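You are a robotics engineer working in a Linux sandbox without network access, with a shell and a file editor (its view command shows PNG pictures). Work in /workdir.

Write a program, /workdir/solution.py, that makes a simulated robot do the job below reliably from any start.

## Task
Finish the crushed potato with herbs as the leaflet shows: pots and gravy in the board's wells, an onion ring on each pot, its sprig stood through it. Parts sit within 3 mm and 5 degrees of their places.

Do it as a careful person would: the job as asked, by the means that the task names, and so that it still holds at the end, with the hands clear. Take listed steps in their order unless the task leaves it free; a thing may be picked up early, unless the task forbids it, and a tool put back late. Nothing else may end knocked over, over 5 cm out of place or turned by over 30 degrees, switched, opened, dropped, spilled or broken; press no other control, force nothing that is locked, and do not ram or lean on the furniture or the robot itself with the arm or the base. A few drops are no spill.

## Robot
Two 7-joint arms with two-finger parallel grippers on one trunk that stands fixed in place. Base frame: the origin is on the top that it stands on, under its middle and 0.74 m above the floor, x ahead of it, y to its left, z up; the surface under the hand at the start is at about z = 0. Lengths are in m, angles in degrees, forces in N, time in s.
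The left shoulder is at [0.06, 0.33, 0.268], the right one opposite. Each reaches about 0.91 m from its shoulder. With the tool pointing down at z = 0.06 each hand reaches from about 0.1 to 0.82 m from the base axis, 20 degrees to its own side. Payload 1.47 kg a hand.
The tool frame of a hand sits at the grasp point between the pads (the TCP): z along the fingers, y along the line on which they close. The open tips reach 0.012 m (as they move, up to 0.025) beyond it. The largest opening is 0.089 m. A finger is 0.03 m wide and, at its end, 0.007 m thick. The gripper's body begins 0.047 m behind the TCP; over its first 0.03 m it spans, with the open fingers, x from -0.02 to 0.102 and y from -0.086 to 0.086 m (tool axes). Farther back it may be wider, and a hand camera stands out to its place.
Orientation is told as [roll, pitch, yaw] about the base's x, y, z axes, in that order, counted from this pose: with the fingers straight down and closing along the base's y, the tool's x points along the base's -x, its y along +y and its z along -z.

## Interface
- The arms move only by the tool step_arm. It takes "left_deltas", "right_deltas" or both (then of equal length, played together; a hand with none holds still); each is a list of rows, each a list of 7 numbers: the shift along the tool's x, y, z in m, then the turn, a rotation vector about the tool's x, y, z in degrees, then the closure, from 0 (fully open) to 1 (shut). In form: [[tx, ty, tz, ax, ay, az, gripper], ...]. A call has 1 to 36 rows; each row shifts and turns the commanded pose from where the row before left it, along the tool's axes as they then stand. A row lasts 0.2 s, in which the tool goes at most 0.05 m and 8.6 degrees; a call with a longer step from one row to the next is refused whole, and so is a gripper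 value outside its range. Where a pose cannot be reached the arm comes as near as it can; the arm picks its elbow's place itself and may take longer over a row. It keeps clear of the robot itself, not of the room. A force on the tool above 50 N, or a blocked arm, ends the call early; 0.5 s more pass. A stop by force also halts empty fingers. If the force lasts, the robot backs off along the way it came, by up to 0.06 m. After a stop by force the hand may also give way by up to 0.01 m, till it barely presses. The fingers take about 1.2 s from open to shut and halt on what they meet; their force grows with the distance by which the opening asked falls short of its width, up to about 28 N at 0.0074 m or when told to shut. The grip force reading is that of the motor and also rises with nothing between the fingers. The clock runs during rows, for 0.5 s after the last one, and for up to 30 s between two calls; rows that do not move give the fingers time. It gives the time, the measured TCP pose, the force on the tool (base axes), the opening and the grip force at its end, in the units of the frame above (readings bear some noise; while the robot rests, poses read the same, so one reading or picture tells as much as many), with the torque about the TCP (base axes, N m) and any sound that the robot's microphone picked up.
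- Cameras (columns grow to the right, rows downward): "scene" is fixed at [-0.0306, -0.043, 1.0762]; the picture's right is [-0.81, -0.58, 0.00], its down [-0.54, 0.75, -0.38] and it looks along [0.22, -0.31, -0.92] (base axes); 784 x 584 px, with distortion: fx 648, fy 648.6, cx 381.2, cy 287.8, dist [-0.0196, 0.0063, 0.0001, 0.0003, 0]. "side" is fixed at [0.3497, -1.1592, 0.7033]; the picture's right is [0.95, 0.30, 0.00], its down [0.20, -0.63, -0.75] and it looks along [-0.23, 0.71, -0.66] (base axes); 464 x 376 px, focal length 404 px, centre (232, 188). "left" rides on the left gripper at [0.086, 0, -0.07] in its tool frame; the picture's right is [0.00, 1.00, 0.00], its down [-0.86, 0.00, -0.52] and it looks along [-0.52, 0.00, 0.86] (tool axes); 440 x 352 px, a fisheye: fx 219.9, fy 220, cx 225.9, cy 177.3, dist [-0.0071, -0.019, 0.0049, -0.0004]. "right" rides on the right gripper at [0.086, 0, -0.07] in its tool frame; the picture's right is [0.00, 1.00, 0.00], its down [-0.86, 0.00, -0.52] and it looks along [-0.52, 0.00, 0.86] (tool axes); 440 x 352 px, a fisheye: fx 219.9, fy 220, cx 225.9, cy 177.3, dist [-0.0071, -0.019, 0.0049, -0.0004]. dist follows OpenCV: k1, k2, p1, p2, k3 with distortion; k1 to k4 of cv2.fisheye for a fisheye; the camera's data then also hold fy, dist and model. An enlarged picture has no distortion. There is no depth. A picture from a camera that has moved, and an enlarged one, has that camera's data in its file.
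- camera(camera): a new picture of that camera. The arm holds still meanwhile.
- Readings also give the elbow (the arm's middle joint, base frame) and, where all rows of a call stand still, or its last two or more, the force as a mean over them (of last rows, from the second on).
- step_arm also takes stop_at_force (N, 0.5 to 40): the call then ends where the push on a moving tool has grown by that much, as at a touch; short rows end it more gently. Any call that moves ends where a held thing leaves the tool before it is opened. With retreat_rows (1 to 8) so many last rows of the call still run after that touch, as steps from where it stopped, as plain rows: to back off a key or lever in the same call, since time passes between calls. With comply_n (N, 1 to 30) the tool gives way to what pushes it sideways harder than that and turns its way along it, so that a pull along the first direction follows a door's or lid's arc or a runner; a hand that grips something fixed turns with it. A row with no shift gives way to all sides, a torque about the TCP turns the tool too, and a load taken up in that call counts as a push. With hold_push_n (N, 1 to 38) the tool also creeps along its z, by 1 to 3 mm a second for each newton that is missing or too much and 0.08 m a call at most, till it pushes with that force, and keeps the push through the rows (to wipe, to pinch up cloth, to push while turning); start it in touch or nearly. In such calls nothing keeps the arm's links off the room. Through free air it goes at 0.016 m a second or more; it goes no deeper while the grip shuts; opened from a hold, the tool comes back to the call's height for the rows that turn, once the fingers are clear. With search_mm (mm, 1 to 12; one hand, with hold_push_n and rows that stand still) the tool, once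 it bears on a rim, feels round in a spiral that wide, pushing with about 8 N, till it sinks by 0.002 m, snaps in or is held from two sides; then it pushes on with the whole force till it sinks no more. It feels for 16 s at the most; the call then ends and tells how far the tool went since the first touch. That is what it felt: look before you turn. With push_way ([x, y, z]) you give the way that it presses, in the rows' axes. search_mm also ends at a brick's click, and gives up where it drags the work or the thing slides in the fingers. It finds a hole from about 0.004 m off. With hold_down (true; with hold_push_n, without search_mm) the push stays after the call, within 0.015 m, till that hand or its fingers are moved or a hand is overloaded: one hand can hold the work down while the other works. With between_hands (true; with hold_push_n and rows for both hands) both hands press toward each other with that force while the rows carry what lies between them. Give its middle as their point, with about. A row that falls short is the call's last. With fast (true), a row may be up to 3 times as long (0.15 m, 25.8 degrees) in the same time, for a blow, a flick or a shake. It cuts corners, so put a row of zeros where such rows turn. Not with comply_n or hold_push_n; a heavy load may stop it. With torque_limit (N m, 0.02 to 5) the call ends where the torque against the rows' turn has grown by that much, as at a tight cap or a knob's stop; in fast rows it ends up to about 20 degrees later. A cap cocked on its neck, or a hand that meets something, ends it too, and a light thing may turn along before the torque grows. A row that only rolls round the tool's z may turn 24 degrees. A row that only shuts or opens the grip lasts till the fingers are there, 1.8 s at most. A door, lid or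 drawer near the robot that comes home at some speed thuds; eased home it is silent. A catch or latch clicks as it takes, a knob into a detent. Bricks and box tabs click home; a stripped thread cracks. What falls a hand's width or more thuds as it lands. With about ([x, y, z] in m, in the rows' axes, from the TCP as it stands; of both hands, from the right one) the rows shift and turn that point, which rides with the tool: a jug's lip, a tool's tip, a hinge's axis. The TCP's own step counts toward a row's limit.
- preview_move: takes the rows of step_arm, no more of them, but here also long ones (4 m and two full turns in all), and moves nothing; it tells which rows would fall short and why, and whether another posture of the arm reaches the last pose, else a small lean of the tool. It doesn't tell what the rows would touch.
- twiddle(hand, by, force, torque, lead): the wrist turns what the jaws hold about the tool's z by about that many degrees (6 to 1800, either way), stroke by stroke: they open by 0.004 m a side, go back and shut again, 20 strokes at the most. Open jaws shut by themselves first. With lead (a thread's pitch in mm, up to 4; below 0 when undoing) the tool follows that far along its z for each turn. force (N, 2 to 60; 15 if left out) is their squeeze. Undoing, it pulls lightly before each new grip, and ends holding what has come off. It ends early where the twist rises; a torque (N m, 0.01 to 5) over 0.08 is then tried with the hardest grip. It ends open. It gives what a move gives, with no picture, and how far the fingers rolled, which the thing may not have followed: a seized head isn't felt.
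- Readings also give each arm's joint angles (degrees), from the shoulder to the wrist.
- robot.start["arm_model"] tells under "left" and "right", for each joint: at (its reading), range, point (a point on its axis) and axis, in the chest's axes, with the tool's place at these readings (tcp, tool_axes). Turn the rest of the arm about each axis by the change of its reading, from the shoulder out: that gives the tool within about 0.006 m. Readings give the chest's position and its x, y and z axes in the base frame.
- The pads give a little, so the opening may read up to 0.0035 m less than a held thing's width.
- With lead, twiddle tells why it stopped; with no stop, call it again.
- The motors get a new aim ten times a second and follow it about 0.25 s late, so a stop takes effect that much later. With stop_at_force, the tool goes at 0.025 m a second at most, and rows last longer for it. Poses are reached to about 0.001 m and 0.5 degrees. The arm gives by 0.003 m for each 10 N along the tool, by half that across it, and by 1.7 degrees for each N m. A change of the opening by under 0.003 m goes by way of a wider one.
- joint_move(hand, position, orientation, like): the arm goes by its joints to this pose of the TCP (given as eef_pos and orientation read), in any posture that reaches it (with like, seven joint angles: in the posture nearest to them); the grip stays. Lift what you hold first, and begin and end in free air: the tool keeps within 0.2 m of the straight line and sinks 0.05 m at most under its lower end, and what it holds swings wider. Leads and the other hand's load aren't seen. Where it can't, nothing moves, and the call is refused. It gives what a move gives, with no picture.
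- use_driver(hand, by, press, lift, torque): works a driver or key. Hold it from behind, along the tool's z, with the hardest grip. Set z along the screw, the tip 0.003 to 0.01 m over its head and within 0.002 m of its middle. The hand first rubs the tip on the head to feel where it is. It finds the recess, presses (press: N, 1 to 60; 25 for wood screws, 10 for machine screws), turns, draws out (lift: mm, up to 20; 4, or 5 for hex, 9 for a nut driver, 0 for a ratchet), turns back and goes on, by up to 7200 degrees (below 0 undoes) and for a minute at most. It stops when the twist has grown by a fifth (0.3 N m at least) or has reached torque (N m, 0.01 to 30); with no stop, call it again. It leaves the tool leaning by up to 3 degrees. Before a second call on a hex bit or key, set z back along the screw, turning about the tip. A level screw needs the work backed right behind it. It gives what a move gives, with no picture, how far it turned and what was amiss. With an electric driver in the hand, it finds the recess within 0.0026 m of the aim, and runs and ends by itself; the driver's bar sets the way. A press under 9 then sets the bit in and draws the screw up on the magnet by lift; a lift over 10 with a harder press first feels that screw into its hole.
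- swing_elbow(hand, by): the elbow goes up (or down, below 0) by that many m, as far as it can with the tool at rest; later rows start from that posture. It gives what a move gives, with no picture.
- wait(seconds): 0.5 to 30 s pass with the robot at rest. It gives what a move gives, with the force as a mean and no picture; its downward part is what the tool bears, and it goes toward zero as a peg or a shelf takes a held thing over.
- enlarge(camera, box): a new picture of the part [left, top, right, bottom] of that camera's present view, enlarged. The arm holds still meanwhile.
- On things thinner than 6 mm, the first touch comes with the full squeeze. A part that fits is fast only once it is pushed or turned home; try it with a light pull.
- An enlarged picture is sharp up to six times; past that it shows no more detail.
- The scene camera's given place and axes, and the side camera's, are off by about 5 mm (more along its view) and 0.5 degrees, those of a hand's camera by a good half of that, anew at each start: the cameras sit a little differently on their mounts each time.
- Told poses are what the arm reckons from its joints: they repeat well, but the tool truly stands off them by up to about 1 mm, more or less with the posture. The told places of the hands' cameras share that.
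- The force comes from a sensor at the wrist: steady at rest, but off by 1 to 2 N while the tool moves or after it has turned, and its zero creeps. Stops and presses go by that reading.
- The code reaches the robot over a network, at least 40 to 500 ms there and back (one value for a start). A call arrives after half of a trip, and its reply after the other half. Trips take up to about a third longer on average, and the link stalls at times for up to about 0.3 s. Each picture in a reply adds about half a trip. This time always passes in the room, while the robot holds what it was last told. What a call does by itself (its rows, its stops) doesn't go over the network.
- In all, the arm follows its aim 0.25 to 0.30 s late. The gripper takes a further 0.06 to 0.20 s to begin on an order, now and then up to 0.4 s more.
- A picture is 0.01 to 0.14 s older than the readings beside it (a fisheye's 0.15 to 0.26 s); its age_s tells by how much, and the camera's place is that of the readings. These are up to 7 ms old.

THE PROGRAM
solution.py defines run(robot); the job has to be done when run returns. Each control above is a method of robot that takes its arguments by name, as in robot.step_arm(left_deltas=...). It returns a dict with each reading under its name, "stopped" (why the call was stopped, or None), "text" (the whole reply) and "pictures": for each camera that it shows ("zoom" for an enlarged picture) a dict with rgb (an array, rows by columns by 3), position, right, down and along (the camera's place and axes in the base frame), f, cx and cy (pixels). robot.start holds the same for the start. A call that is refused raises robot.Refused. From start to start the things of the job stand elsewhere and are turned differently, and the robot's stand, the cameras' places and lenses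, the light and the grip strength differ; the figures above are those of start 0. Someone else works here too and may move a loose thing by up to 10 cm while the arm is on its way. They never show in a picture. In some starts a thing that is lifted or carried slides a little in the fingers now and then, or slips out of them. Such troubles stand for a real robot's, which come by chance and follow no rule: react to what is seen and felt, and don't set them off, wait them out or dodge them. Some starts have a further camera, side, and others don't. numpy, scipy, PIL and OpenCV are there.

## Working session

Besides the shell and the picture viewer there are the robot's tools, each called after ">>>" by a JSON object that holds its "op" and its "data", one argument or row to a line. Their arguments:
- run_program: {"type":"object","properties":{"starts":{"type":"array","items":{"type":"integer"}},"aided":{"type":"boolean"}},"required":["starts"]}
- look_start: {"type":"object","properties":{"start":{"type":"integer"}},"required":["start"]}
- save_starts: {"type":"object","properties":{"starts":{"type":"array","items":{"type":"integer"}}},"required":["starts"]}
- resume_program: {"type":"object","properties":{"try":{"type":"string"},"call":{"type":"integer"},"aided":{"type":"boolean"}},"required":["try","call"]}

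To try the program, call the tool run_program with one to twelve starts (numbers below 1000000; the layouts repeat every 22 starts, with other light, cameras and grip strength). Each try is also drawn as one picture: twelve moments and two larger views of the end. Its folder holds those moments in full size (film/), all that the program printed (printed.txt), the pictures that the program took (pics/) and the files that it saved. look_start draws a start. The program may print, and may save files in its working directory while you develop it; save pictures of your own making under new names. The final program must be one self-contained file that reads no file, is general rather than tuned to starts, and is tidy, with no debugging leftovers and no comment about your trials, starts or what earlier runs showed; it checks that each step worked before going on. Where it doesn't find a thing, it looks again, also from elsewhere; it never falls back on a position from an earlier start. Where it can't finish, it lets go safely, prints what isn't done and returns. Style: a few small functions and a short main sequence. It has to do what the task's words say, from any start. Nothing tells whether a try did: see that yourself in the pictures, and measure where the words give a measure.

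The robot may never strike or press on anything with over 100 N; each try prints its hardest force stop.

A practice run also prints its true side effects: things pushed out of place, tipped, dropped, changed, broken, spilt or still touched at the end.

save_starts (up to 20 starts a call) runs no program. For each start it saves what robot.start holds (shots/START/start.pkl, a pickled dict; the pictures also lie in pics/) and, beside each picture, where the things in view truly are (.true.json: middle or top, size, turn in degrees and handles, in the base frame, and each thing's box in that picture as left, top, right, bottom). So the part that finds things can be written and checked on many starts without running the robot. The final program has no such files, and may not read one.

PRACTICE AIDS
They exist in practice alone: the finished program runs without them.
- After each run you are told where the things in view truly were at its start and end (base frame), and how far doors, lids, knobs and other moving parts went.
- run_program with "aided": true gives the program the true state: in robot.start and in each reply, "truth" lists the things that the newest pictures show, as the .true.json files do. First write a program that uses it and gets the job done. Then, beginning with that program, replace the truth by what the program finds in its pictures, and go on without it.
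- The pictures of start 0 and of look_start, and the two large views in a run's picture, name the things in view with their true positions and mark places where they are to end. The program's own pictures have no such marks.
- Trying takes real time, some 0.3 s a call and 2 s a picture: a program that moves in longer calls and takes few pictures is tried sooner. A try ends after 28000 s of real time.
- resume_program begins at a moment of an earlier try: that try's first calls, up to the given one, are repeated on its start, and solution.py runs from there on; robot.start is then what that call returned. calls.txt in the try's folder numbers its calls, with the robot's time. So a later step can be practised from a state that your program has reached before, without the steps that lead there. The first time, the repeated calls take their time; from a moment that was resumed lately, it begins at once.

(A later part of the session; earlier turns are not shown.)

```bash
cd /workdir; cat > common.py <<'E'
import pickle,json,glob,numpy as np,cv2
def load(n): return pickle.load(open(f'/workdir/shots/{n}/start.pkl','rb'))
def truth(n):
    out=[]
    for f in glob.glob(f'/workdir/shots/{n}/pics/*.true.json'):
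        for t in json.load(open(f))['things']:
            if not any(o['name']==t['name'] and o['centre']==t['centre'] for o in out): out.append(t)
    return sorted(out,key=lambda t:t['name'])
def save(name,rgb): cv2.imwrite(name,np.ascontiguousarray(rgb[...,::-1]))
def grid(ims,nc):
    h=max(i.shape[0] for i in ims);w=max(i.shape[1] for i in ims)
    nr=(len(ims)+nc-1)//nc
    o=np.zeros((nr*h,nc*w,3),np.uint8)
    for k,i in enumerate(ims): o[k//nc*h:k//nc*h+i.shape[0],k%nc*w:k%nc*w+i.shape[1]]=i
    return o
E
mkdir -p v; python3 -c "
from common import *
for n in range(40):
    s=load(n)
    print('---',n,list(s['pictures']),s['left_eef_pos'],s['right_eef_pos'],s['right_orientation'],s['chest position'],s['pictures']['scene']['position'])
    if n<24:
      for t in truth(n): print('  ',t['name'],t['centre'],t['size'],t['yaw'],t['tilt'],t['foot_top_z'],{k:v for k,v in t.items() if k not in ('name','centre','size','yaw','tilt','foot_top_z','box')} or '')
for g in range(4):
    save(f'v/sc{g}.png',grid([load(n)['pictures']['scene']['rgb'] for n in range(g*6,g*6+6)],3))
"
```

```text
--- 0 ['scene', 'right', 'left', 'side'] [0.3892, -0.0429, 0.3263] [0.0683, -0.7305, 0.3029] [0.0, 0.0, 0.0] [-0.0, 0.0, 0.2683] [-0.0306 -0.043   1.0762]
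   black potato pot [0.369, -0.035, 0.023] [0.056, 0.056, 0.045] -87.0 0 [0.0, 0.045] 
   blue potato pot [0.256, -0.029, 0.023] [0.056, 0.056, 0.045] -78.0 0 [0.0, 0.045] 
   garnish slate [0.096, -0.615, 0.003] [0.2, 0.075, 0.006] -66.0 0 [0.0, 0.006] 
   gravy pourer [0.12, -0.063, 0.03] [0.045, 0.045, 0.059] 67.0 0 [0.0, 0.059] 
   herb stand [0.286, -0.588, 0.014] [0.17, 0.05, 0.028] -96.0 0 [0.0, 0.028] 
   leaflet [0.561, -0.276, 0.133] [0.42, 0.193, 0.265] -86.0 0 [0.0, 0.265] 
   onion ring [0.135, -0.681, 0.012] [0.037, 0.035, 0.012] -45.0 0 [0.006, 0.018] 
   onion ring [0.3, -0.757, 0.006] [0.037, 0.035, 0.012] -36.0 0 [0.0, 0.012] 
   onion ring [0.366, -0.445, 0.006] [0.037, 0.035, 0.012] -33.0 0 [0.0, 0.012] 
   parsley sprig [0.362, -0.359, 0.017] [0.035, 0.033, 0.082] 123.0 90 [0.0, 0.033] 
   purple basil sprig [0.418, -0.584, 0.016] [0.033, 0.032, 0.086] -137.0 90 [0.0, 0.032] 
   red potato pot [0.503, 0.053, 0.023] [0.056, 0.056, 0.045] -98.0 0 [0.0, 0.045] 
   rosemary sprig [0.293, -0.531, 0.058] [0.023, 0.022, 0.103] -96.0 1 [0.006, 0.109] 
   tasting board [0.232, -0.28, 0.015] [0.36, 0.12, 0.03] -90.0 0 [0.0, 0.03] 
--- 1 ['scene', 'right', 'left', 'side'] [0.4626, -0.0027, 0.3151] [0.3498, -0.5335, 0.2606] [0.0, 0.0, 0.0] [0.0001, 0.0003, 0.268] [ 0.4223 -0.2682  1.1119]
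   black potato pot [0.395, -0.218, 0.023] [0.056, 0.056, 0.045] -149.0 0 [0.0, 0.045] 
   blue potato pot [0.409, 0.016, 0.023] [0.056, 0.056, 0.045] 59.0 0 [0.0, 0.045] 
   garnish slate [0.252, -0.647, 0.003] [0.2, 0.075, 0.006] -90.0 0 [0.0, 0.006] 
   gravy pourer [0.186, -0.064, 0.03] [0.045, 0.045, 0.059] 155.0 0 [0.0, 0.059] 
   herb stand [0.334, -0.648, 0.014] [0.17, 0.05, 0.028] -87.0 0 [0.0, 0.028] 
   leaflet [0.602, -0.399, 0.133] [0.42, 0.193, 0.265] -91.0 0 [0.0, 0.265] 
   onion ring [0.431, -0.402, 0.006] [0.037, 0.035, 0.012] -88.0 0 [0.0, 0.012] 
   onion ring [0.422, -0.484, 0.006] [0.037, 0.035, 0.012] -33.0 0 [0.0, 0.012] 
   onion ring [0.143, -0.587, 0.006] [0.037, 0.035, 0.012] 72.0 0 [0.0, 0.012] 
   parsley sprig [0.444, -0.698, 0.017] [0.035, 0.033, 0.082] 25.0 90 [0.0, 0.033] 
   purple basil sprig [0.456, -0.59, 0.016] [0.033, 0.032, 0.086] 178.0 90 [0.0, 0.032] 
   red potato pot [0.046, -0.129, 0.023] [0.056, 0.056, 0.045] -141.0 0 [0.0, 0.045] 
   rosemary sprig [0.332, -0.591, 0.058] [0.023, 0.022, 0.103] -87.0 1 [0.006, 0.109] 
   tasting board [0.264, -0.305, 0.015] [0.36, 0.12, 0.03] -94.0 0 [0.0, 0.03] 
--- 2 ['scene', 'right', 'left', 'side'] [0.3876, 0.0575, 0.2926] [0.4006, -0.2308, 0.2988] [0.0, 0.0, 0.0] [0.0, -0.0001, 0.268] [-0.0262 -0.0142  1.1071]
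   black potato pot [0.336, 0.252, 0.023] [0.056, 0.056, 0.045] -64.0 0 [0.0, 0.045] 
   blue potato pot [0.213, 0.301, 0.023] [0.056, 0.056, 0.045] -70.0 0 [0.0, 0.045] 
   garnish slate [0.267, -0.361, 0.003] [0.2, 0.075, 0.006] -94.0 0 [0.0, 0.006] 
   gravy pourer [0.148, 0.084, 0.03] [0.045, 0.045, 0.059] -14.0 0 [0.0, 0.059] 
   herb stand [0.385, -0.366, 0.014] [0.17, 0.05, 0.028] -90.0 0 [0.0, 0.028] 
   leaflet [0.583, -0.028, 0.133] [0.42, 0.193, 0.265] -94.0 0 [0.0, 0.265] 
   onion ring [0.11, -0.22, 0.006] [0.037, 0.035, 0.012] -119.0 0 [0.0, 0.012] 
   onion ring [0.298, -0.544, 0.006] [0.037, 0.035, 0.012] 86.0 0 [0.0, 0.012] 
   onion ring [0.273, -0.352, 0.012] [0.037, 0.035, 0.012] 81.0 0 [0.006, 0.018] 
   parsley sprig [0.169, -0.405, 0.017] [0.035, 0.033, 0.082] -13.0 90 [0.0, 0.033] 
   purple basil sprig [0.399, -0.156, 0.016] [0.033, 0.032, 0.086] 134.0 90 [0.0, 0.032] 
   red potato pot [0.423, 0.064, 0.023] [0.056, 0.056, 0.045] 79.0 0 [0.0, 0.045] 
   rosemary sprig [0.385, -0.309, 0.058] [0.023, 0.022, 0.103] -90.0 1 [0.006, 0.109] 
   tasting board [0.262, 0.008, 0.015] [0.36, 0.12, 0.03] -91.0 0 [0.0, 0.03] 
--- 3 ['scene', 'right', 'left', 'side'] [0.3786, 0.0987, 0.2921] [0.3301, -0.211, 0.3553] [0.0, 0.1, -0.1] [0.0001, -0.0, 0.2681] [-0.1689 -0.0782  1.4862]
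   black potato pot [0.403, 0.166, 0.023] [0.056, 0.056, 0.045] -97.0 0 [0.0, 0.045] 
   blue potato pot [0.408, 0.041, 0.023] [0.056, 0.056, 0.045] 63.0 0 [0.0, 0.045] 
   garnish slate [0.225, -0.258, 0.003] [0.2, 0.075, 0.006] -105.0 0 [0.0, 0.006] 
   gravy pourer [0.302, 0.368, 0.03] [0.045, 0.045, 0.059] -47.0 0 [0.0, 0.059] 
   herb stand [0.357, -0.25, 0.014] [0.17, 0.05, 0.028] -90.0 0 [0.0, 0.028] 
   leaflet [0.577, 0.17, 0.133] [0.42, 0.193, 0.265] -88.0 0 [0.0, 0.265] 
   onion ring [0.168, -0.311, 0.011] [0.037, 0.035, 0.012] -63.0 17 [-0.002, 0.024] 
   onion ring [0.389, -0.033, 0.006] [0.037, 0.035, 0.012] 86.0 0 [0.0, 0.012] 
   onion ring [0.451, -0.404, 0.006] [0.037, 0.035, 0.012] 166.0 0 [0.0, 0.012] 
   parsley sprig [0.461, -0.103, 0.017] [0.035, 0.033, 0.082] -176.0 90 [0.0, 0.033] 
   purple basil sprig [0.116, -0.183, 0.016] [0.033, 0.032, 0.086] -149.0 90 [0.0, 0.032] 
   red potato pot [0.21, 0.385, 0.023] [0.056, 0.056, 0.045] 19.0 0 [0.0, 0.045] 
   rosemary sprig [0.358, -0.193, 0.058] [0.023, 0.022, 0.103] -90.0 1 [0.006, 0.109] 
   tasting board [0.257, 0.05, 0.015] [0.36, 0.12, 0.03] -88.0 0 [0.0, 0.03] 
--- 4 ['scene', 'right', 'left', 'side'] [0.3585, 0.428, 0.3148] [0.5119, 0.0264, 0.2512] [0.0, 0.1, -0.2] [-0.0001, -0.0001, 0.2683] [-0.0032 -0.0301  1.0814]
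   black potato pot [0.344, 0.395, 0.023] [0.056, 0.056, 0.045] -91.0 0 [0.0, 0.045] 
   blue potato pot [0.207, 0.144, 0.023] [0.056, 0.056, 0.045] 110.0 0 [0.0, 0.045] 
   garnish slate [0.252, -0.147, 0.003] [0.2, 0.075, 0.006] -90.0 0 [0.0, 0.006] 
   gravy pourer [0.214, 0.479, 0.03] [0.045, 0.045, 0.059] -122.0 0 [0.0, 0.059] 
   herb stand [0.383, -0.152, 0.014] [0.17, 0.05, 0.028] -103.0 0 [0.0, 0.028] 
   leaflet [0.572, 0.13, 0.133] [0.42, 0.193, 0.265] -97.0 0 [0.0, 0.265] 
   onion ring [0.227, -0.07, 0.012] [0.037, 0.035, 0.012] -115.0 0 [0.006, 0.018] 
   onion ring [0.309, -0.306, 0.006] [0.037, 0.035, 0.012] -55.0 0 [0.0, 0.012] 
   onion ring [0.119, -0.036, 0.006] [0.037, 0.035, 0.012] -101.0 0 [0.0, 0.012] 
   parsley sprig [0.152, -0.167, 0.017] [0.035, 0.033, 0.082] -19.0 90 [0.0, 0.033] 
   purple basil sprig [0.2, 0.045, 0.016] [0.033, 0.032, 0.086] -142.0 90 [0.0, 0.032] 
   red potato pot [0.191, 0.307, 0.023] [0.056, 0.056, 0.045] 91.0 0 [0.0, 0.045] 
   rosemary sprig [0.396, -0.097, 0.058] [0.023, 0.022, 0.103] -103.0 1 [0.006, 0.109] 
   tasting board [0.345, 0.156, 0.015] [0.36, 0.12, 0.03] -96.0 0 [0.0, 0.03] 
--- 5 ['scene', 'right', 'left', 'side'] [0.4585, -0.061, 0.2483] [0.0685, -0.7303, 0.3166] [0.0, 0.0, 0.0] [0.0001, 0.0001, 0.2678] [ 0.5351 -0.416   1.0851]
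   black potato pot [0.511, -0.011, 0.023] [0.056, 0.056, 0.045] -74.0 0 [0.0, 0.045] 
   blue potato pot [0.234, 0.012, 0.023] [0.056, 0.056, 0.045] -161.0 0 [0.0, 0.045] 
   garnish slate [0.265, -0.678, 0.003] [0.2, 0.075, 0.006] -97.0 0 [0.0, 0.006] 
   gravy pourer [0.382, -0.277, 0.03] [0.045, 0.045, 0.059] -70.0 0 [0.0, 0.059] 
   herb stand [0.356, -0.667, 0.014] [0.17, 0.05, 0.028] -90.0 0 [0.0, 0.028] 
   leaflet [0.584, -0.346, 0.133] [0.42, 0.193, 0.265] -86.0 0 [0.0, 0.265] 
   onion ring [0.43, -0.562, 0.006] [0.037, 0.035, 0.012] 93.0 0 [0.0, 0.012] 
   onion ring [0.378, -0.794, 0.006] [0.037, 0.035, 0.012] -106.0 0 [0.0, 0.012] 
   onion ring [0.093, -0.541, 0.006] [0.037, 0.035, 0.012] -101.0 0 [0.0, 0.012] 
   parsley sprig [0.384, -0.475, 0.017] [0.035, 0.033, 0.082] 62.0 90 [0.0, 0.033] 
   purple basil sprig [0.259, -0.654, 0.022] [0.033, 0.032, 0.086] 179.0 90 [0.006, 0.038] 
   red potato pot [0.092, -0.075, 0.023] [0.056, 0.056, 0.045] -26.0 0 [0.0, 0.045] 
   rosemary sprig [0.357, -0.61, 0.058] [0.023, 0.022, 0.103] -90.0 1 [0.006, 0.109] 
   tasting board [0.226, -0.337, 0.015] [0.36, 0.12, 0.03] 100.0 0 [0.0, 0.03] 
--- 6 ['scene', 'right', 'left', 'side'] [0.3885, -0.0485, 0.3219] [0.0682, -0.7306, 0.3277] [0.0, -0.1, -0.1] [0.0, -0.0, 0.2679] [ 0.2026 -0.4459  1.1419]
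   black potato pot [0.097, 0.104, 0.023] [0.056, 0.056, 0.045] -161.0 0 [0.0, 0.045] 
   blue potato pot [0.344, 0.022, 0.023] [0.056, 0.056, 0.045] -120.0 0 [0.0, 0.045] 
   garnish slate [0.195, -0.521, 0.003] [0.2, 0.075, 0.006] -74.0 0 [0.0, 0.006] 
   gravy pourer [0.19, 0.163, 0.03] [0.045, 0.045, 0.059] -35.0 0 [0.0, 0.059] 
   leaflet [0.592, -0.168, 0.133] [0.42, 0.193, 0.265] -84.0 0 [0.0, 0.265] 
   onion ring [0.422, -0.551, 0.006] [0.037, 0.035, 0.012] -134.0 0 [0.0, 0.012] 
   onion ring [0.084, -0.56, 0.006] [0.037, 0.035, 0.012] -49.0 0 [0.0, 0.012] 
   onion ring [0.411, -0.706, 0.006] [0.037, 0.035, 0.012] 94.0 0 [0.0, 0.012] 
   parsley sprig [0.128, -0.679, 0.017] [0.035, 0.033, 0.082] 3.0 90 [0.0, 0.033] 
   purple basil sprig [0.241, -0.54, 0.022] [0.033, 0.032, 0.086] -88.0 90 [0.006, 0.038] 
   red potato pot [0.352, -0.189, 0.023] [0.056, 0.056, 0.045] -40.0 0 [0.0, 0.045] 
   rosemary sprig [0.281, -0.439, 0.058] [0.023, 0.022, 0.103] -74.0 1 [0.006, 0.109] 
   sea salt box [0.127, -1.035, 0.009] [0.07, 0.046, 0.018] -84.0 0 [0.0, 0.018] 
   tasting board [0.215, -0.187, 0.015] [0.36, 0.12, 0.03] 92.0 0 [0.0, 0.03] 
--- 7 ['scene', 'right', 'left', 'side'] [0.3695, 0.5285, 0.3556] [0.4617, 0.0297, 0.3262] [0.0, -0.1, -0.1] [-0.0001, 0.0001, 0.268] [-0.0385 -0.0239  1.149 ]
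   black potato pot [0.44, 0.363, 0.023] [0.056, 0.056, 0.045] -153.0 0 [0.0, 0.045] 
   blue potato pot [0.153, 0.197, 0.023] [0.056, 0.056, 0.045] -74.0 0 [0.0, 0.045] 
   gravy pourer [0.243, 0.484, 0.03] [0.045, 0.045, 0.059] 98.0 0 [0.0, 0.059] 
   herb stand [0.348, -0.141, 0.014] [0.17, 0.05, 0.028] -87.0 0 [0.0, 0.028] 
   leaflet [0.599, 0.134, 0.133] [0.42, 0.193, 0.265] -92.0 0 [0.0, 0.265] 
   onion ring [0.171, 0.106, 0.006] [0.037, 0.035, 0.012] -96.0 0 [0.0, 0.012] 
   onion ring [0.132, 0.016, 0.006] [0.037, 0.035, 0.012] 177.0 0 [0.0, 0.012] 
   onion ring [0.135, -0.238, 0.011] [0.037, 0.035, 0.012] -38.0 17 [-0.002, 0.024] 
   parsley sprig [0.381, -0.303, 0.017] [0.035, 0.033, 0.082] -124.0 90 [0.0, 0.033] 
   purple basil sprig [0.415, -0.055, 0.016] [0.033, 0.032, 0.086] -131.0 90 [0.0, 0.032] 
   red potato pot [0.195, 0.596, 0.023] [0.056, 0.056, 0.045] -69.0 0 [0.0, 0.045] 
   rosemary sprig [0.346, -0.084, 0.058] [0.023, 0.022, 0.103] -87.0 1 [0.006, 0.109] 
   tasting board [0.282, 0.17, 0.015] [0.36, 0.12, 0.03] -90.0 0 [0.0, 0.03] 
--- 8 ['scene', 'right', 'left', 'side'] [0.4625, -0.015, 0.3195] [0.0683, -0.7305, 0.3346] [0.0, 0.0, 0.0] [0.0001, 0.0, 0.2681] [-0.1567 -0.3381  1.4446]
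   black potato pot [0.313, 0.035, 0.023] [0.056, 0.056, 0.045] -170.0 0 [0.0, 0.045] 
   blue potato pot [0.406, -0.033, 0.023] [0.056, 0.056, 0.045] 113.0 0 [0.0, 0.045] 
   garnish slate [0.252, -0.647, 0.003] [0.2, 0.075, 0.006] -90.0 0 [0.0, 0.006] 
   gravy pourer [0.069, -0.214, 0.03] [0.045, 0.045, 0.059] -68.0 0 [0.0, 0.059] 
   herb stand [0.347, -0.632, 0.014] [0.17, 0.05, 0.028] -91.0 0 [0.0, 0.028] 
   leaflet [0.565, -0.308, 0.133] [0.42, 0.193, 0.265] -90.0 0 [0.0, 0.265] 
   onion ring [0.402, -0.772, 0.006] [0.037, 0.035, 0.012] 172.0 0 [0.0, 0.012] 
   onion ring [0.211, -0.8, 0.006] [0.037, 0.035, 0.012] -117.0 0 [0.0, 0.012] 
   onion ring [0.497, -0.605, 0.006] [0.037, 0.035, 0.012] -122.0 0 [0.0, 0.012] 
   parsley sprig [0.099, -0.631, 0.017] [0.035, 0.033, 0.082] -30.0 90 [0.0, 0.033] 
   purple basil sprig [0.237, -0.647, 0.022] [0.033, 0.032, 0.086] 107.0 90 [0.006, 0.038] 
   red potato pot [0.103, 0.082, 0.023] [0.056, 0.056, 0.045] -25.0 0 [0.0, 0.045] 
   rosemary sprig [0.349, -0.574, 0.058] [0.023, 0.022, 0.103] -91.0 1 [0.006, 0.109] 
   tasting board [0.298, -0.347, 0.015] [0.36, 0.12, 0.03] -124.0 0 [0.0, 0.03] 
--- 9 ['scene', 'right', 'left', 'side'] [0.1195, 0.7259, 0.3034] [0.4626, -0.0009, 0.2625] [0.0, 0.1, -0.1] [-0.0, 0.0, 0.2681] [0.2328 0.4396 1.1774]
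   black potato pot [0.254, 0.393, 0.023] [0.056, 0.056, 0.045] -26.0 0 [0.0, 0.045] 
   blue potato pot [0.352, 0.425, 0.023] [0.056, 0.056, 0.045] -128.0 0 [0.0, 0.045] 
   garnish slate [0.252, -0.197, 0.003] [0.2, 0.075, 0.006] -90.0 0 [0.0, 0.006] 
   gravy pourer [0.229, 0.544, 0.03] [0.045, 0.045, 0.059] -48.0 0 [0.0, 0.059] 
   herb stand [0.378, -0.245, 0.014] [0.17, 0.05, 0.028] -93.0 0 [0.0, 0.028] 
   leaflet [0.603, 0.04, 0.133] [0.42, 0.193, 0.265] -85.0 0 [0.0, 0.265] 
   onion ring [0.075, -0.167, 0.006] [0.037, 0.035, 0.012] -153.0 0 [0.0, 0.012] 
   onion ring [0.173, -0.029, 0.006] [0.037, 0.035, 0.012] -36.0 0 [0.0, 0.012] 
   onion ring [0.451, -0.028, 0.006] [0.037, 0.035, 0.012] 164.0 0 [0.0, 0.012] 
   parsley sprig [0.12, 0.1, 0.017] [0.035, 0.033, 0.082] 159.0 90 [0.0, 0.033] 
   post sleeve [0.402, 0.898, 0.101] [0.018, 0.018, 0.135] -90.0 0 [0.034, 0.169] 
   purple basil sprig [0.307, -0.172, 0.016] [0.033, 0.032, 0.086] 16.0 90 [0.0, 0.032] 
   red potato pot [0.156, 0.409, 0.023] [0.056, 0.056, 0.045] -151.0 0 [0.0, 0.045] 
   rosemary sprig [0.382, -0.188, 0.058] [0.023, 0.022, 0.103] -93.0 1 [0.006, 0.109] 
   steel cross [0.274, 1.025, 0.009] [0.104, 0.104, 0.018] -82.0 0 [0.0, 0.018] 
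   tasting board [0.31, 0.105, 0.015] [0.36, 0.12, 0.03] -94.0 0 [0.0, 0.03] 
--- 10 ['scene', 'right', 'left', 'side'] [0.4082, 0.4087, 0.3299] [0.5121, -0.0305, 0.271] [0.0, 0.0, 0.0] [0.0002, 0.0, 0.268] [-0.0981  0.002   0.7826]
   black potato pot [0.459, 0.377, 0.023] [0.056, 0.056, 0.045] 0.0 0 [0.0, 0.045] 
   blue potato pot [0.248, 0.353, 0.023] [0.056, 0.056, 0.045] 118.0 0 [0.0, 0.045] 
   garnish slate [0.265, -0.204, 0.003] [0.2, 0.075, 0.006] -87.0 0 [0.0, 0.006] 
   gravy pourer [0.072, 0.215, 0.03] [0.045, 0.045, 0.059] 134.0 0 [0.0, 0.059] 
   herb stand [0.357, -0.2, 0.014] [0.17, 0.05, 0.028] -90.0 0 [0.0, 0.028] 
   leaflet [0.542, 0.056, 0.133] [0.42, 0.193, 0.265] -99.0 0 [0.0, 0.265] 
   onion ring [0.097, -0.032, 0.006] [0.037, 0.035, 0.012] -140.0 0 [0.0, 0.012] 
   onion ring [0.154, -0.351, 0.006] [0.037, 0.035, 0.012] -104.0 0 [0.0, 0.012] 
   onion ring [0.252, -0.177, 0.012] [0.037, 0.035, 0.012] 94.0 0 [0.006, 0.018] 
   parsley sprig [0.398, -0.332, 0.017] [0.035, 0.033, 0.082] 34.0 90 [0.0, 0.033] 
   purple basil sprig [0.153, 0.084, 0.016] [0.033, 0.032, 0.086] 8.0 90 [0.0, 0.032] 
   red potato pot [0.305, 0.478, 0.023] [0.056, 0.056, 0.045] -125.0 0 [0.0, 0.045] 
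   rosemary sprig [0.358, -0.143, 0.058] [0.023, 0.022, 0.103] -90.0 1 [0.006, 0.109] 
   tasting board [0.331, 0.106, 0.015] [0.36, 0.12, 0.03] 91.0 0 [0.0, 0.03] 
--- 11 ['scene', 'right', 'left', 'side'] [0.3848, 0.2571, 0.3283] [0.6651, -0.3296, 0.2164] [0.0, -0.1, 0.1] [-0.0002, 0.0002, 0.268] [ 0.0683 -0.0723  1.0891]
   black potato pot [0.165, 0.286, 0.023] [0.056, 0.056, 0.045] -1.0 0 [0.0, 0.045] 
   blue potato pot [0.111, 0.204, 0.023] [0.056, 0.056, 0.045] 57.0 0 [0.0, 0.045] 
   gravy pourer [0.401, 0.3, 0.03] [0.045, 0.045, 0.059] 99.0 0 [0.0, 0.059] 
   herb stand [0.352, -0.176, 0.014] [0.17, 0.05, 0.028] -97.0 0 [0.0, 0.028] 
< truncated lines 172-222 >
...1.0 90 [0.0, 0.033] 
   purple basil sprig [0.123, -0.595, 0.016] [0.033, 0.032, 0.086] -25.0 90 [0.0, 0.032] 
   red potato pot [0.421, -0.166, 0.023] [0.056, 0.056, 0.045] -145.0 0 [0.0, 0.045] 
   rosemary sprig [0.435, -0.49, 0.058] [0.023, 0.022, 0.103] -90.0 1 [0.006, 0.109] 
   sea salt box [0.127, -1.035, 0.009] [0.07, 0.046, 0.018] -84.0 0 [0.0, 0.018] 
   tasting board [0.272, -0.229, 0.015] [0.36, 0.12, 0.03] -92.0 0 [0.0, 0.03] 
--- 15 ['scene', 'right', 'left', 'side'] [0.3826, 0.0837, 0.3207] [0.4063, -0.2224, 0.3324] [0.0, -0.3, -0.1] [-0.0, -0.0001, 0.268] [0.377  0.0599 1.1142]
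   black potato pot [0.534, 0.265, 0.023] [0.056, 0.056, 0.045] 108.0 0 [0.0, 0.045] 
   blue potato pot [0.223, 0.277, 0.023] [0.056, 0.056, 0.045] 148.0 0 [0.0, 0.045] 
   garnish slate [0.252, -0.297, 0.003] [0.2, 0.075, 0.006] -90.0 0 [0.0, 0.006] 
   gravy pourer [0.42, 0.201, 0.03] [0.045, 0.045, 0.059] 68.0 0 [0.0, 0.059] 
   herb stand [0.357, -0.3, 0.014] [0.17, 0.05, 0.028] -90.0 0 [0.0, 0.028] 
   leaflet [0.598, -0.009, 0.133] [0.42, 0.193, 0.265] -99.0 0 [0.0, 0.265] 
   onion ring [0.438, -0.279, 0.006] [0.037, 0.035, 0.012] 63.0 0 [0.0, 0.012] 
   onion ring [0.062, -0.166, 0.006] [0.037, 0.035, 0.012] -42.0 0 [0.0, 0.012] 
   onion ring [0.389, -0.176, 0.006] [0.037, 0.035, 0.012] -10.0 0 [0.0, 0.012] 
   parsley sprig [0.146, -0.147, 0.017] [0.035, 0.033, 0.082] -100.0 90 [0.0, 0.033] 
   purple basil sprig [0.288, -0.374, 0.022] [0.033, 0.032, 0.086] -35.0 90 [0.006, 0.038] 
   red potato pot [0.46, 0.441, 0.023] [0.056, 0.056, 0.045] 19.0 0 [0.0, 0.045] 
   rosemary sprig [0.358, -0.243, 0.058] [0.023, 0.022, 0.103] -90.0 1 [0.006, 0.109] 
   tasting board [0.281, 0.01, 0.015] [0.36, 0.12, 0.03] -91.0 0 [0.0, 0.03] 
--- 16 ['scene', 'right', 'left', 'side'] [0.3867, -0.061, 0.3047] [0.346, -0.4256, 0.3315] [-0.1, 0.0, 0.0] [-0.0001, 0.0002, 0.2681] [ 0.2504 -0.0659  1.1423]
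   black potato pot [0.406, 0.1, 0.023] [0.056, 0.056, 0.045] -133.0 0 [0.0, 0.045] 
   blue potato pot [0.109, -0.003, 0.023] [0.056, 0.056, 0.045] -106.0 0 [0.0, 0.045] 
   garnish slate [0.202, -0.441, 0.003] [0.2, 0.075, 0.006] -95.0 0 [0.0, 0.006] 
   gravy pourer [0.462, 0.261, 0.03] [0.045, 0.045, 0.059] 29.0 0 [0.0, 0.059] 
   herb stand [0.342, -0.445, 0.014] [0.17, 0.05, 0.028] -77.0 0 [0.0, 0.028] 
   leaflet [0.599, -0.088, 0.133] [0.42, 0.193, 0.265] -82.0 0 [0.0, 0.265] 
   onion ring [0.187, -0.43, 0.012] [0.037, 0.035, 0.012] 21.0 0 [0.006, 0.018] 
   onion ring [0.421, -0.228, 0.006] [0.037, 0.035, 0.012] 81.0 0 [0.0, 0.012] 
   onion ring [0.157, -0.491, 0.011] [0.037, 0.035, 0.012] -113.0 18 [-0.001, 0.024] 
   parsley sprig [0.153, -0.607, 0.017] [0.035, 0.033, 0.082] 95.0 90 [0.0, 0.033] 
   purple basil sprig [0.536, -0.474, 0.016] [0.033, 0.032, 0.086] -9.0 90 [0.0, 0.032] 
   red potato pot [0.317, 0.16, 0.023] [0.056, 0.056, 0.045] -97.0 0 [0.0, 0.045] 
   rosemary sprig [0.33, -0.389, 0.058] [0.023, 0.022, 0.103] -77.0 1 [0.006, 0.109] 
   tasting board [0.309, -0.139, 0.015] [0.36, 0.12, 0.03] -93.0 0 [0.0, 0.03] 
--- 17 ['scene', 'right', 'left', 'side'] [0.3802, 0.0942, 0.3238] [0.4113, -0.3406, 0.2809] [0.0, 0.0, 0.0] [0.0, 0.0001, 0.268] [-0.1202  0.2007  1.1017]
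   black potato pot [0.359, 0.018, 0.023] [0.056, 0.056, 0.045] 68.0 0 [0.0, 0.045] 
   blue potato pot [0.362, 0.208, 0.023] [0.056, 0.056, 0.045] -152.0 0 [0.0, 0.045] 
   garnish slate [0.204, -0.281, 0.003] [0.2, 0.075, 0.006] -86.0 0 [0.0, 0.006] 
   gravy pourer [0.17, 0.311, 0.03] [0.045, 0.045, 0.059] 113.0 0 [0.0, 0.059] 
   herb stand [0.302, -0.272, 0.014] [0.17, 0.05, 0.028] -94.0 0 [0.0, 0.028] 
   leaflet [0.533, -0.027, 0.133] [0.42, 0.193, 0.265] -94.0 0 [0.0, 0.265] 
   onion ring [0.408, -0.336, 0.006] [0.037, 0.035, 0.012] 130.0 0 [0.0, 0.012] 
   onion ring [0.207, -0.458, 0.006] [0.037, 0.035, 0.012] -76.0 0 [0.0, 0.012] 
   onion ring [0.069, -0.195, 0.006] [0.037, 0.035, 0.012] -12.0 0 [0.0, 0.012] 
   parsley sprig [0.274, -0.479, 0.017] [0.035, 0.033, 0.082] 13.0 90 [0.0, 0.033] 
   purple basil sprig [0.208, -0.216, 0.022] [0.033, 0.032, 0.086] -140.0 90 [0.006, 0.038] 
   red potato pot [0.42, 0.361, 0.023] [0.056, 0.056, 0.045] 16.0 0 [0.0, 0.045] 
   rosemary sprig [0.307, -0.215, 0.058] [0.023, 0.022, 0.103] -94.0 1 [0.006, 0.109] 
   tasting board [0.215, 0.038, 0.015] [0.36, 0.12, 0.03] -88.0 0 [0.0, 0.03] 
--- 18 ['scene', 'right', 'left', 'side'] [0.3693, 0.1306, 0.3343] [0.3584, -0.158, 0.3444] [0.0, 0.0, 0.0] [-0.0, -0.0, 0.2682] [-0.0695 -0.1334  1.1562]
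   black potato pot [0.371, 0.246, 0.023] [0.056, 0.056, 0.045] -91.0 0 [0.0, 0.045] 
   blue potato pot [0.385, 0.118, 0.023] [0.056, 0.056, 0.045] 112.0 0 [0.0, 0.045] 
   garnish slate [0.244, -0.241, 0.003] [0.2, 0.075, 0.006] -91.0 0 [0.0, 0.006] 
   gravy pourer [0.314, 0.384, 0.03] [0.045, 0.045, 0.059] 27.0 0 [0.0, 0.059] 
   herb stand [0.357, -0.25, 0.014] [0.17, 0.05, 0.028] -90.0 0 [0.0, 0.028] 
   leaflet [0.584, 0.089, 0.133] [0.42, 0.193, 0.265] -87.0 0 [0.0, 0.265] 
   onion ring [0.287, -0.201, 0.011] [0.037, 0.035, 0.012] -74.0 17 [-0.001, 0.023] 
   onion ring [0.363, -0.101, 0.006] [0.037, 0.035, 0.012] 17.0 0 [0.0, 0.012] 
   onion ring [0.058, -0.149, 0.006] [0.037, 0.035, 0.012] -44.0 0 [0.0, 0.012] 
   parsley sprig [0.245, -0.435, 0.017] [0.035, 0.033, 0.082] 95.0 90 [0.0, 0.033] 
   purple basil sprig [0.517, -0.375, 0.016] [0.033, 0.032, 0.086] 64.0 90 [0.0, 0.032] 
   red potato pot [0.496, 0.378, 0.023] [0.056, 0.056, 0.045] -157.0 0 [0.0, 0.045] 
   rosemary sprig [0.358, -0.193, 0.058] [0.023, 0.022, 0.103] -90.0 1 [0.006, 0.109] 
   tasting board [0.207, 0.059, 0.015] [0.36, 0.12, 0.03] 94.0 0 [0.0, 0.03] 
--- 19 ['scene', 'right', 'left', 'side'] [0.373, 0.1184, 0.3496] [0.417, -0.201, 0.2532] [0.0, 0.0, -0.1] [-0.0001, 0.0, 0.2682] [ 0.0469 -0.1446  1.141 ]
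   black potato pot [0.16, 0.173, 0.023] [0.056, 0.056, 0.045] 5.0 0 [0.0, 0.045] 
   blue potato pot [0.496, 0.366, 0.023] [0.056, 0.056, 0.045] -120.0 0 [0.0, 0.045] 
   garnish slate [0.252, -0.347, 0.003] [0.2, 0.075, 0.006] -90.0 0 [0.0, 0.006] 
   gravy pourer [0.416, 0.158, 0.03] [0.045, 0.045, 0.059] 169.0 0 [0.0, 0.059] 
   herb stand [0.352, -0.397, 0.014] [0.17, 0.05, 0.028] -77.0 0 [0.0, 0.028] 
   leaflet [0.612, -0.021, 0.133] [0.42, 0.193, 0.265] -88.0 0 [0.0, 0.265] 
   onion ring [0.121, -0.005, 0.006] [0.037, 0.035, 0.012] 14.0 0 [0.0, 0.012] 
   onion ring [0.401, -0.107, 0.006] [0.037, 0.035, 0.012] -141.0 0 [0.0, 0.012] 
   onion ring [0.405, -0.175, 0.006] [0.037, 0.035, 0.012] -137.0 0 [0.0, 0.012] 
   parsley sprig [0.184, -0.478, 0.017] [0.035, 0.033, 0.082] -117.0 90 [0.0, 0.033] 
   purple basil sprig [0.473, -0.373, 0.016] [0.033, 0.032, 0.086] -10.0 90 [0.0, 0.032] 
   red potato pot [0.343, 0.412, 0.023] [0.056, 0.056, 0.045] 4.0 0 [0.0, 0.045] 
   rosemary sprig [0.341, -0.341, 0.058] [0.023, 0.022, 0.103] -77.0 1 [0.006, 0.109] 
   tasting board [0.277, -0.009, 0.015] [0.36, 0.12, 0.03] -90.0 0 [0.0, 0.03] 
--- 20 ['scene', 'right', 'left', 'side'] [0.3863, -0.0665, 0.3046] [0.0679, -0.7302, 0.3311] [0.0, 0.0, 0.0] [0.0001, 0.0, 0.268] [ 0.3997 -0.4681  1.1137]
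   black potato pot [0.12, -0.017, 0.023] [0.056, 0.056, 0.045] -74.0 0 [0.0, 0.045] 
   blue potato pot [0.399, -0.27, 0.023] [0.056, 0.056, 0.045] 82.0 0 [0.0, 0.045] 
   garnish slate [0.258, -0.647, 0.003] [0.2, 0.075, 0.006] -98.0 0 [0.0, 0.006] 
   gravy pourer [0.398, -0.025, 0.03] [0.045, 0.045, 0.059] -98.0 0 [0.0, 0.059] 
   herb stand [0.357, -0.65, 0.014] [0.17, 0.05, 0.028] -90.0 0 [0.0, 0.028] 
   leaflet [0.574, -0.341, 0.133] [0.42, 0.193, 0.265] -91.0 0 [0.0, 0.265] 
   onion ring [0.216, -0.635, 0.011] [0.037, 0.035, 0.012] 12.0 16 [-0.001, 0.023] 
   onion ring [0.4, -0.409, 0.006] [0.037, 0.035, 0.012] 24.0 0 [0.0, 0.012] 
   onion ring [0.473, -0.641, 0.006] [0.037, 0.035, 0.012] -101.0 0 [0.0, 0.012] 
   parsley sprig [0.461, -0.728, 0.017] [0.035, 0.033, 0.082] -90.0 90 [0.0, 0.033] 
   purple basil sprig [0.157, -0.604, 0.016] [0.033, 0.032, 0.086] -4.0 90 [0.0, 0.032] 
   red potato pot [0.064, -0.116, 0.023] [0.056, 0.056, 0.045] 84.0 0 [0.0, 0.045] 
   rosemary sprig [0.358, -0.593, 0.058] [0.023, 0.022, 0.103] -90.0 1 [0.006, 0.109] 
   tasting board [0.249, -0.322, 0.015] [0.36, 0.12, 0.03] -81.0 0 [0.0, 0.03] 
--- 21 ['scene', 'right', 'left', 'side'] [0.37, 0.5237, 0.3183] [0.389, 0.0406, 0.3121] [0.0, 0.0, 0.0] [0.0, 0.0002, 0.268] [-0.0029 -0.0118  1.1014]
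   black potato pot [0.147, 0.58, 0.023] [0.056, 0.056, 0.045] -36.0 0 [0.0, 0.045] 
   blue potato pot [0.442, 0.553, 0.023] [0.056, 0.056, 0.045] 4.0 0 [0.0, 0.045] 
   garnish slate [0.192, -0.135, 0.003] [0.2, 0.075, 0.006] -68.0 0 [0.0, 0.006] 
   gravy pourer [0.348, 0.47, 0.03] [0.045, 0.045, 0.059] 102.0 0 [0.0, 0.059] 
   herb stand [0.354, -0.084, 0.014] [0.17, 0.05, 0.028] -82.0 0 [0.0, 0.028] 
   leaflet [0.599, 0.175, 0.133] [0.42, 0.193, 0.265] -97.0 0 [0.0, 0.265] 
   onion ring [0.156, 0.204, 0.006] [0.037, 0.035, 0.012] -60.0 0 [0.0, 0.012] 
   onion ring [0.14, -0.133, 0.01] [0.037, 0.035, 0.012] 23.0 13 [0.0, 0.02] 
   onion ring [0.241, -0.302, 0.006] [0.037, 0.035, 0.012] -129.0 0 [0.0, 0.012] 
   parsley sprig [0.09, 0.094, 0.017] [0.035, 0.033, 0.082] -125.0 90 [0.0, 0.033] 
   purple basil sprig [0.426, 0.153, 0.016] [0.033, 0.032, 0.086] -4.0 90 [0.0, 0.032] 
   red potato pot [0.177, 0.46, 0.023] [0.056, 0.056, 0.045] 110.0 0 [0.0, 0.045] 
   rosemary sprig [0.347, -0.027, 0.058] [0.023, 0.022, 0.103] -82.0 1 [0.006, 0.109] 
   tasting board [0.305, 0.208, 0.015] [0.36, 0.12, 0.03] 87.0 0 [0.0, 0.03] 
--- 22 ['scene', 'right', 'left', 'side'] [0.3885, -0.0495, 0.3003] [0.0687, -0.7303, 0.2477] [0.1, 0.0, 0.1] [0.0, 0.0, 0.2679] [ 0.3591 -0.3356  1.1459]
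   black potato pot [0.369, -0.035, 0.023] [0.056, 0.056, 0.045] -87.0 0 [0.0, 0.045] 
   blue potato pot [0.256, -0.029, 0.023] [0.056, 0.056, 0.045] -78.0 0 [0.0, 0.045] 
   garnish slate [0.096, -0.615, 0.003] [0.2, 0.075, 0.006] -66.0 0 [0.0, 0.006] 
   gravy pourer [0.12, -0.063, 0.03] [0.045, 0.045, 0.059] 67.0 0 [0.0, 0.059] 
   gravy stock box [0.177, -1.075, 0.009] [0.075, 0.04, 0.017] -84.0 0 [0.0, 0.017] 
   herb stand [0.286, -0.588, 0.014] [0.17, 0.05, 0.028] -96.0 0 [0.0, 0.028] 
   leaflet [0.561, -0.276, 0.133] [0.42, 0.193, 0.265] -86.0 0 [0.0, 0.265] 
   onion ring [0.135, -0.681, 0.012] [0.037, 0.035, 0.012] -45.0 0 [0.006, 0.018] 
   onion ring [0.3, -0.757, 0.006] [0.037, 0.035, 0.012] -36.0 0 [0.0, 0.012] 
   onion ring [0.366, -0.445, 0.006] [0.037, 0.035, 0.012] -33.0 0 [0.0, 0.012] 
   parsley sprig [0.362, -0.359, 0.017] [0.035, 0.033, 0.082] 123.0 90 [0.0, 0.033] 
   purple basil sprig [0.418, -0.584, 0.016] [0.033, 0.032, 0.086] -137.0 90 [0.0, 0.032] 
   red potato pot [0.503, 0.053, 0.023] [0.056, 0.056, 0.045] -98.0 0 [0.0, 0.045] 
   rosemary sprig [0.293, -0.531, 0.058] [0.023, 0.022, 0.103] -96.0 1 [0.006, 0.109] 
   sea salt box [0.077, -1.085, 0.009] [0.07, 0.046, 0.018] -84.0 0 [0.0, 0.018] 
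   tasting board [0.232, -0.28, 0.015] [0.36, 0.12, 0.03] -90.0 0 [0.0, 0.03] 
--- 23 ['scene', 'right', 'left', 'side'] [0.4613, -0.0355, 0.2254] [0.3811, -0.5154, 0.3348] [0.0, 0.0, 0.0] [-0.0001, 0.0001, 0.2679] [ 0.5593 -0.6329  1.4071]
   black potato pot [0.395, -0.218, 0.023] [0.056, 0.056, 0.045] -149.0 0 [0.0, 0.045] 
   blue potato pot [0.409, 0.016, 0.023] [0.056, 0.056, 0.045] 59.0 0 [0.0, 0.045] 
   garnish slate [0.252, -0.647, 0.003] [0.2, 0.075, 0.006] -90.0 0 [0.0, 0.006] 
   gravy pourer [0.186, -0.064, 0.03] [0.045, 0.045, 0.059] 155.0 0 [0.0, 0.059] 
   herb stand [0.334, -0.648, 0.014] [0.17, 0.05, 0.028] -87.0 0 [0.0, 0.028] 
   leaflet [0.602, -0.399, 0.133] [0.42, 0.193, 0.265] -91.0 0 [0.0, 0.265] 
   onion ring [0.431, -0.402, 0.006] [0.037, 0.035, 0.012] -88.0 0 [0.0, 0.012] 
   onion ring [0.423, -0.484, 0.006] [0.037, 0.035, 0.012] -33.0 0 [0.0, 0.012] 
   onion ring [0.143, -0.587, 0.006] [0.037, 0.035, 0.012] 72.0 0 [0.0, 0.012] 
   parsley sprig [0.444, -0.698, 0.017] [0.035, 0.033, 0.082] 25.0 90 [0.0, 0.033] 
   purple basil sprig [0.456, -0.59, 0.016] [0.033, 0.032, 0.086] 178.0 90 [0.0, 0.032] 
   red potato pot [0.046, -0.129, 0.023] [0.056, 0.056, 0.045] -141.0 0 [0.0, 0.045] 
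   rosemary sprig [0.332, -0.591, 0.058] [0.023, 0.022, 0.103] -87.0 1 [0.006, 0.109] 
   tasting board [0.264, -0.305, 0.015] [0.36, 0.12, 0.03] -94.0 0 [0.0, 0.03] 
--- 24 ['scene', 'right', 'left', 'side'] [0.4493, 0.1114, 0.2543] [0.3688, -0.2802, 0.335] [0.1, 0.0, -0.1] [0.0003, 0.0001, 0.268] [-0.0426  0.181   1.0606]
--- 25 ['scene', 'right', 'left', 'side'] [0.5241, 0.0983, 0.265] [0.4, -0.2325, 0.308] [0.0, 0.0, -0.1] [-0.0001, 0.0001, 0.2679] [-0.0622 -0.0968  1.1327]
--- 26 ['scene', 'right', 'left', 'side'] [0.3377, 0.4138, 0.342] [0.4632, 0.0009, 0.3424] [0.0, 0.0, 0.0] [-0.0, -0.0001, 0.268] [ 0.1143 -0.0634  1.0985]
--- 27 ['scene', 'right', 'left', 'side'] [0.3853, -0.0696, 0.3144] [0.0684, -0.7302, 0.3181] [0.0, 0.0, 0.0] [-0.0, -0.0, 0.2681] [ 0.2471 -0.4771  1.142 ]
--- 28 ['scene', 'right', 'left', 'side'] [0.454, -0.0875, 0.2508] [0.0677, -0.7304, 0.3317] [0.0, 0.0, -0.1] [-0.0, 0.0001, 0.2679] [ 0.4723 -0.5747  1.0788]
--- 29 ['scene', 'right', 'left', 'side'] [0.3734, 0.5369, 0.3155] [0.4628, 0.0188, 0.3134] [0.0, 0.0, -0.1] [-0.0001, -0.0001, 0.2681] [-0.0175  0.0207  1.1606]
--- 30 ['scene', 'right', 'left', 'side'] [0.4588, -0.0598, 0.2533] [0.0683, -0.7302, 0.3567] [0.0, 0.0, 0.0] [-0.0002, -0.0001, 0.268] [ 0.212  -0.2466  1.1561]
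--- 31 ['scene', 'right', 'left', 'side'] [0.3892, 0.3504, 0.291] [0.3902, -0.0322, 0.277] [0.0, 0.0, 0.0] [0.0, 0.0001, 0.268] [-0.1867  0.5046  1.3969]
--- 32 ['scene', 'right', 'left', 'side'] [0.4274, 0.4288, 0.3313] [0.4624, 0.029, 0.3043] [0.1, 0.0, -0.1] [0.0, -0.0, 0.2681] [-0.0293  0.0428  1.1547]
--- 33 ['scene', 'right', 'left', 'side'] [0.4388, 0.2824, 0.325] [0.4343, -0.3301, 0.3243] [0.1, 0.0, 0.0] [-0.0001, -0.0001, 0.268] [-0.0131 -0.1098  1.0347]
--- 34 ['scene', 'right', 'left', 'side'] [0.4557, -0.0828, 0.2886] [0.0684, -0.7304, 0.3042] [0.0, 0.0, 0.0] [-0.0002, -0.0001, 0.2681] [ 0.4188 -0.4577  1.1053]
--- 35 ['scene', 'right', 'left', 'side'] [0.3883, 0.0469, 0.2908] [0.3743, -0.2713, 0.3027] [0.0, 0.0, 0.0] [-0.0001, 0.0001, 0.2681] [-0.0936  0.0068  0.7868]
--- 36 ['scene', 'right', 'left', 'side'] [0.385, -0.0735, 0.3341] [0.0681, -0.7305, 0.3454] [0.0, 0.0, 0.0] [-0.0001, 0.0001, 0.268] [ 0.4088 -0.6081  1.0423]
--- 37 ['scene', 'right', 'left', 'side'] [0.3802, 0.0954, 0.3268] [0.4296, -0.297, 0.2845] [0.0, 0.0, 0.0] [-0.0001, -0.0, 0.2681] [0.5467 0.1143 1.0804]
--- 38 ['scene', 'right', 'left', 'side'] [0.463, -0.016, 0.3116] [0.0688, -0.7303, 0.2701] [0.0, 0.0, 0.1] [0.0, 0.0001, 0.268] [ 0.0746 -0.4383  1.1569]
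--- 39 ['scene', 'right', 'left', 'side'] [0.3855, 0.0729, 0.3315] [0.3993, -0.234, 0.2667] [0.0, -0.1, 0.0] [-0.0, -0.0001, 0.268] [-0.0529 -0.0472  1.1546]
```

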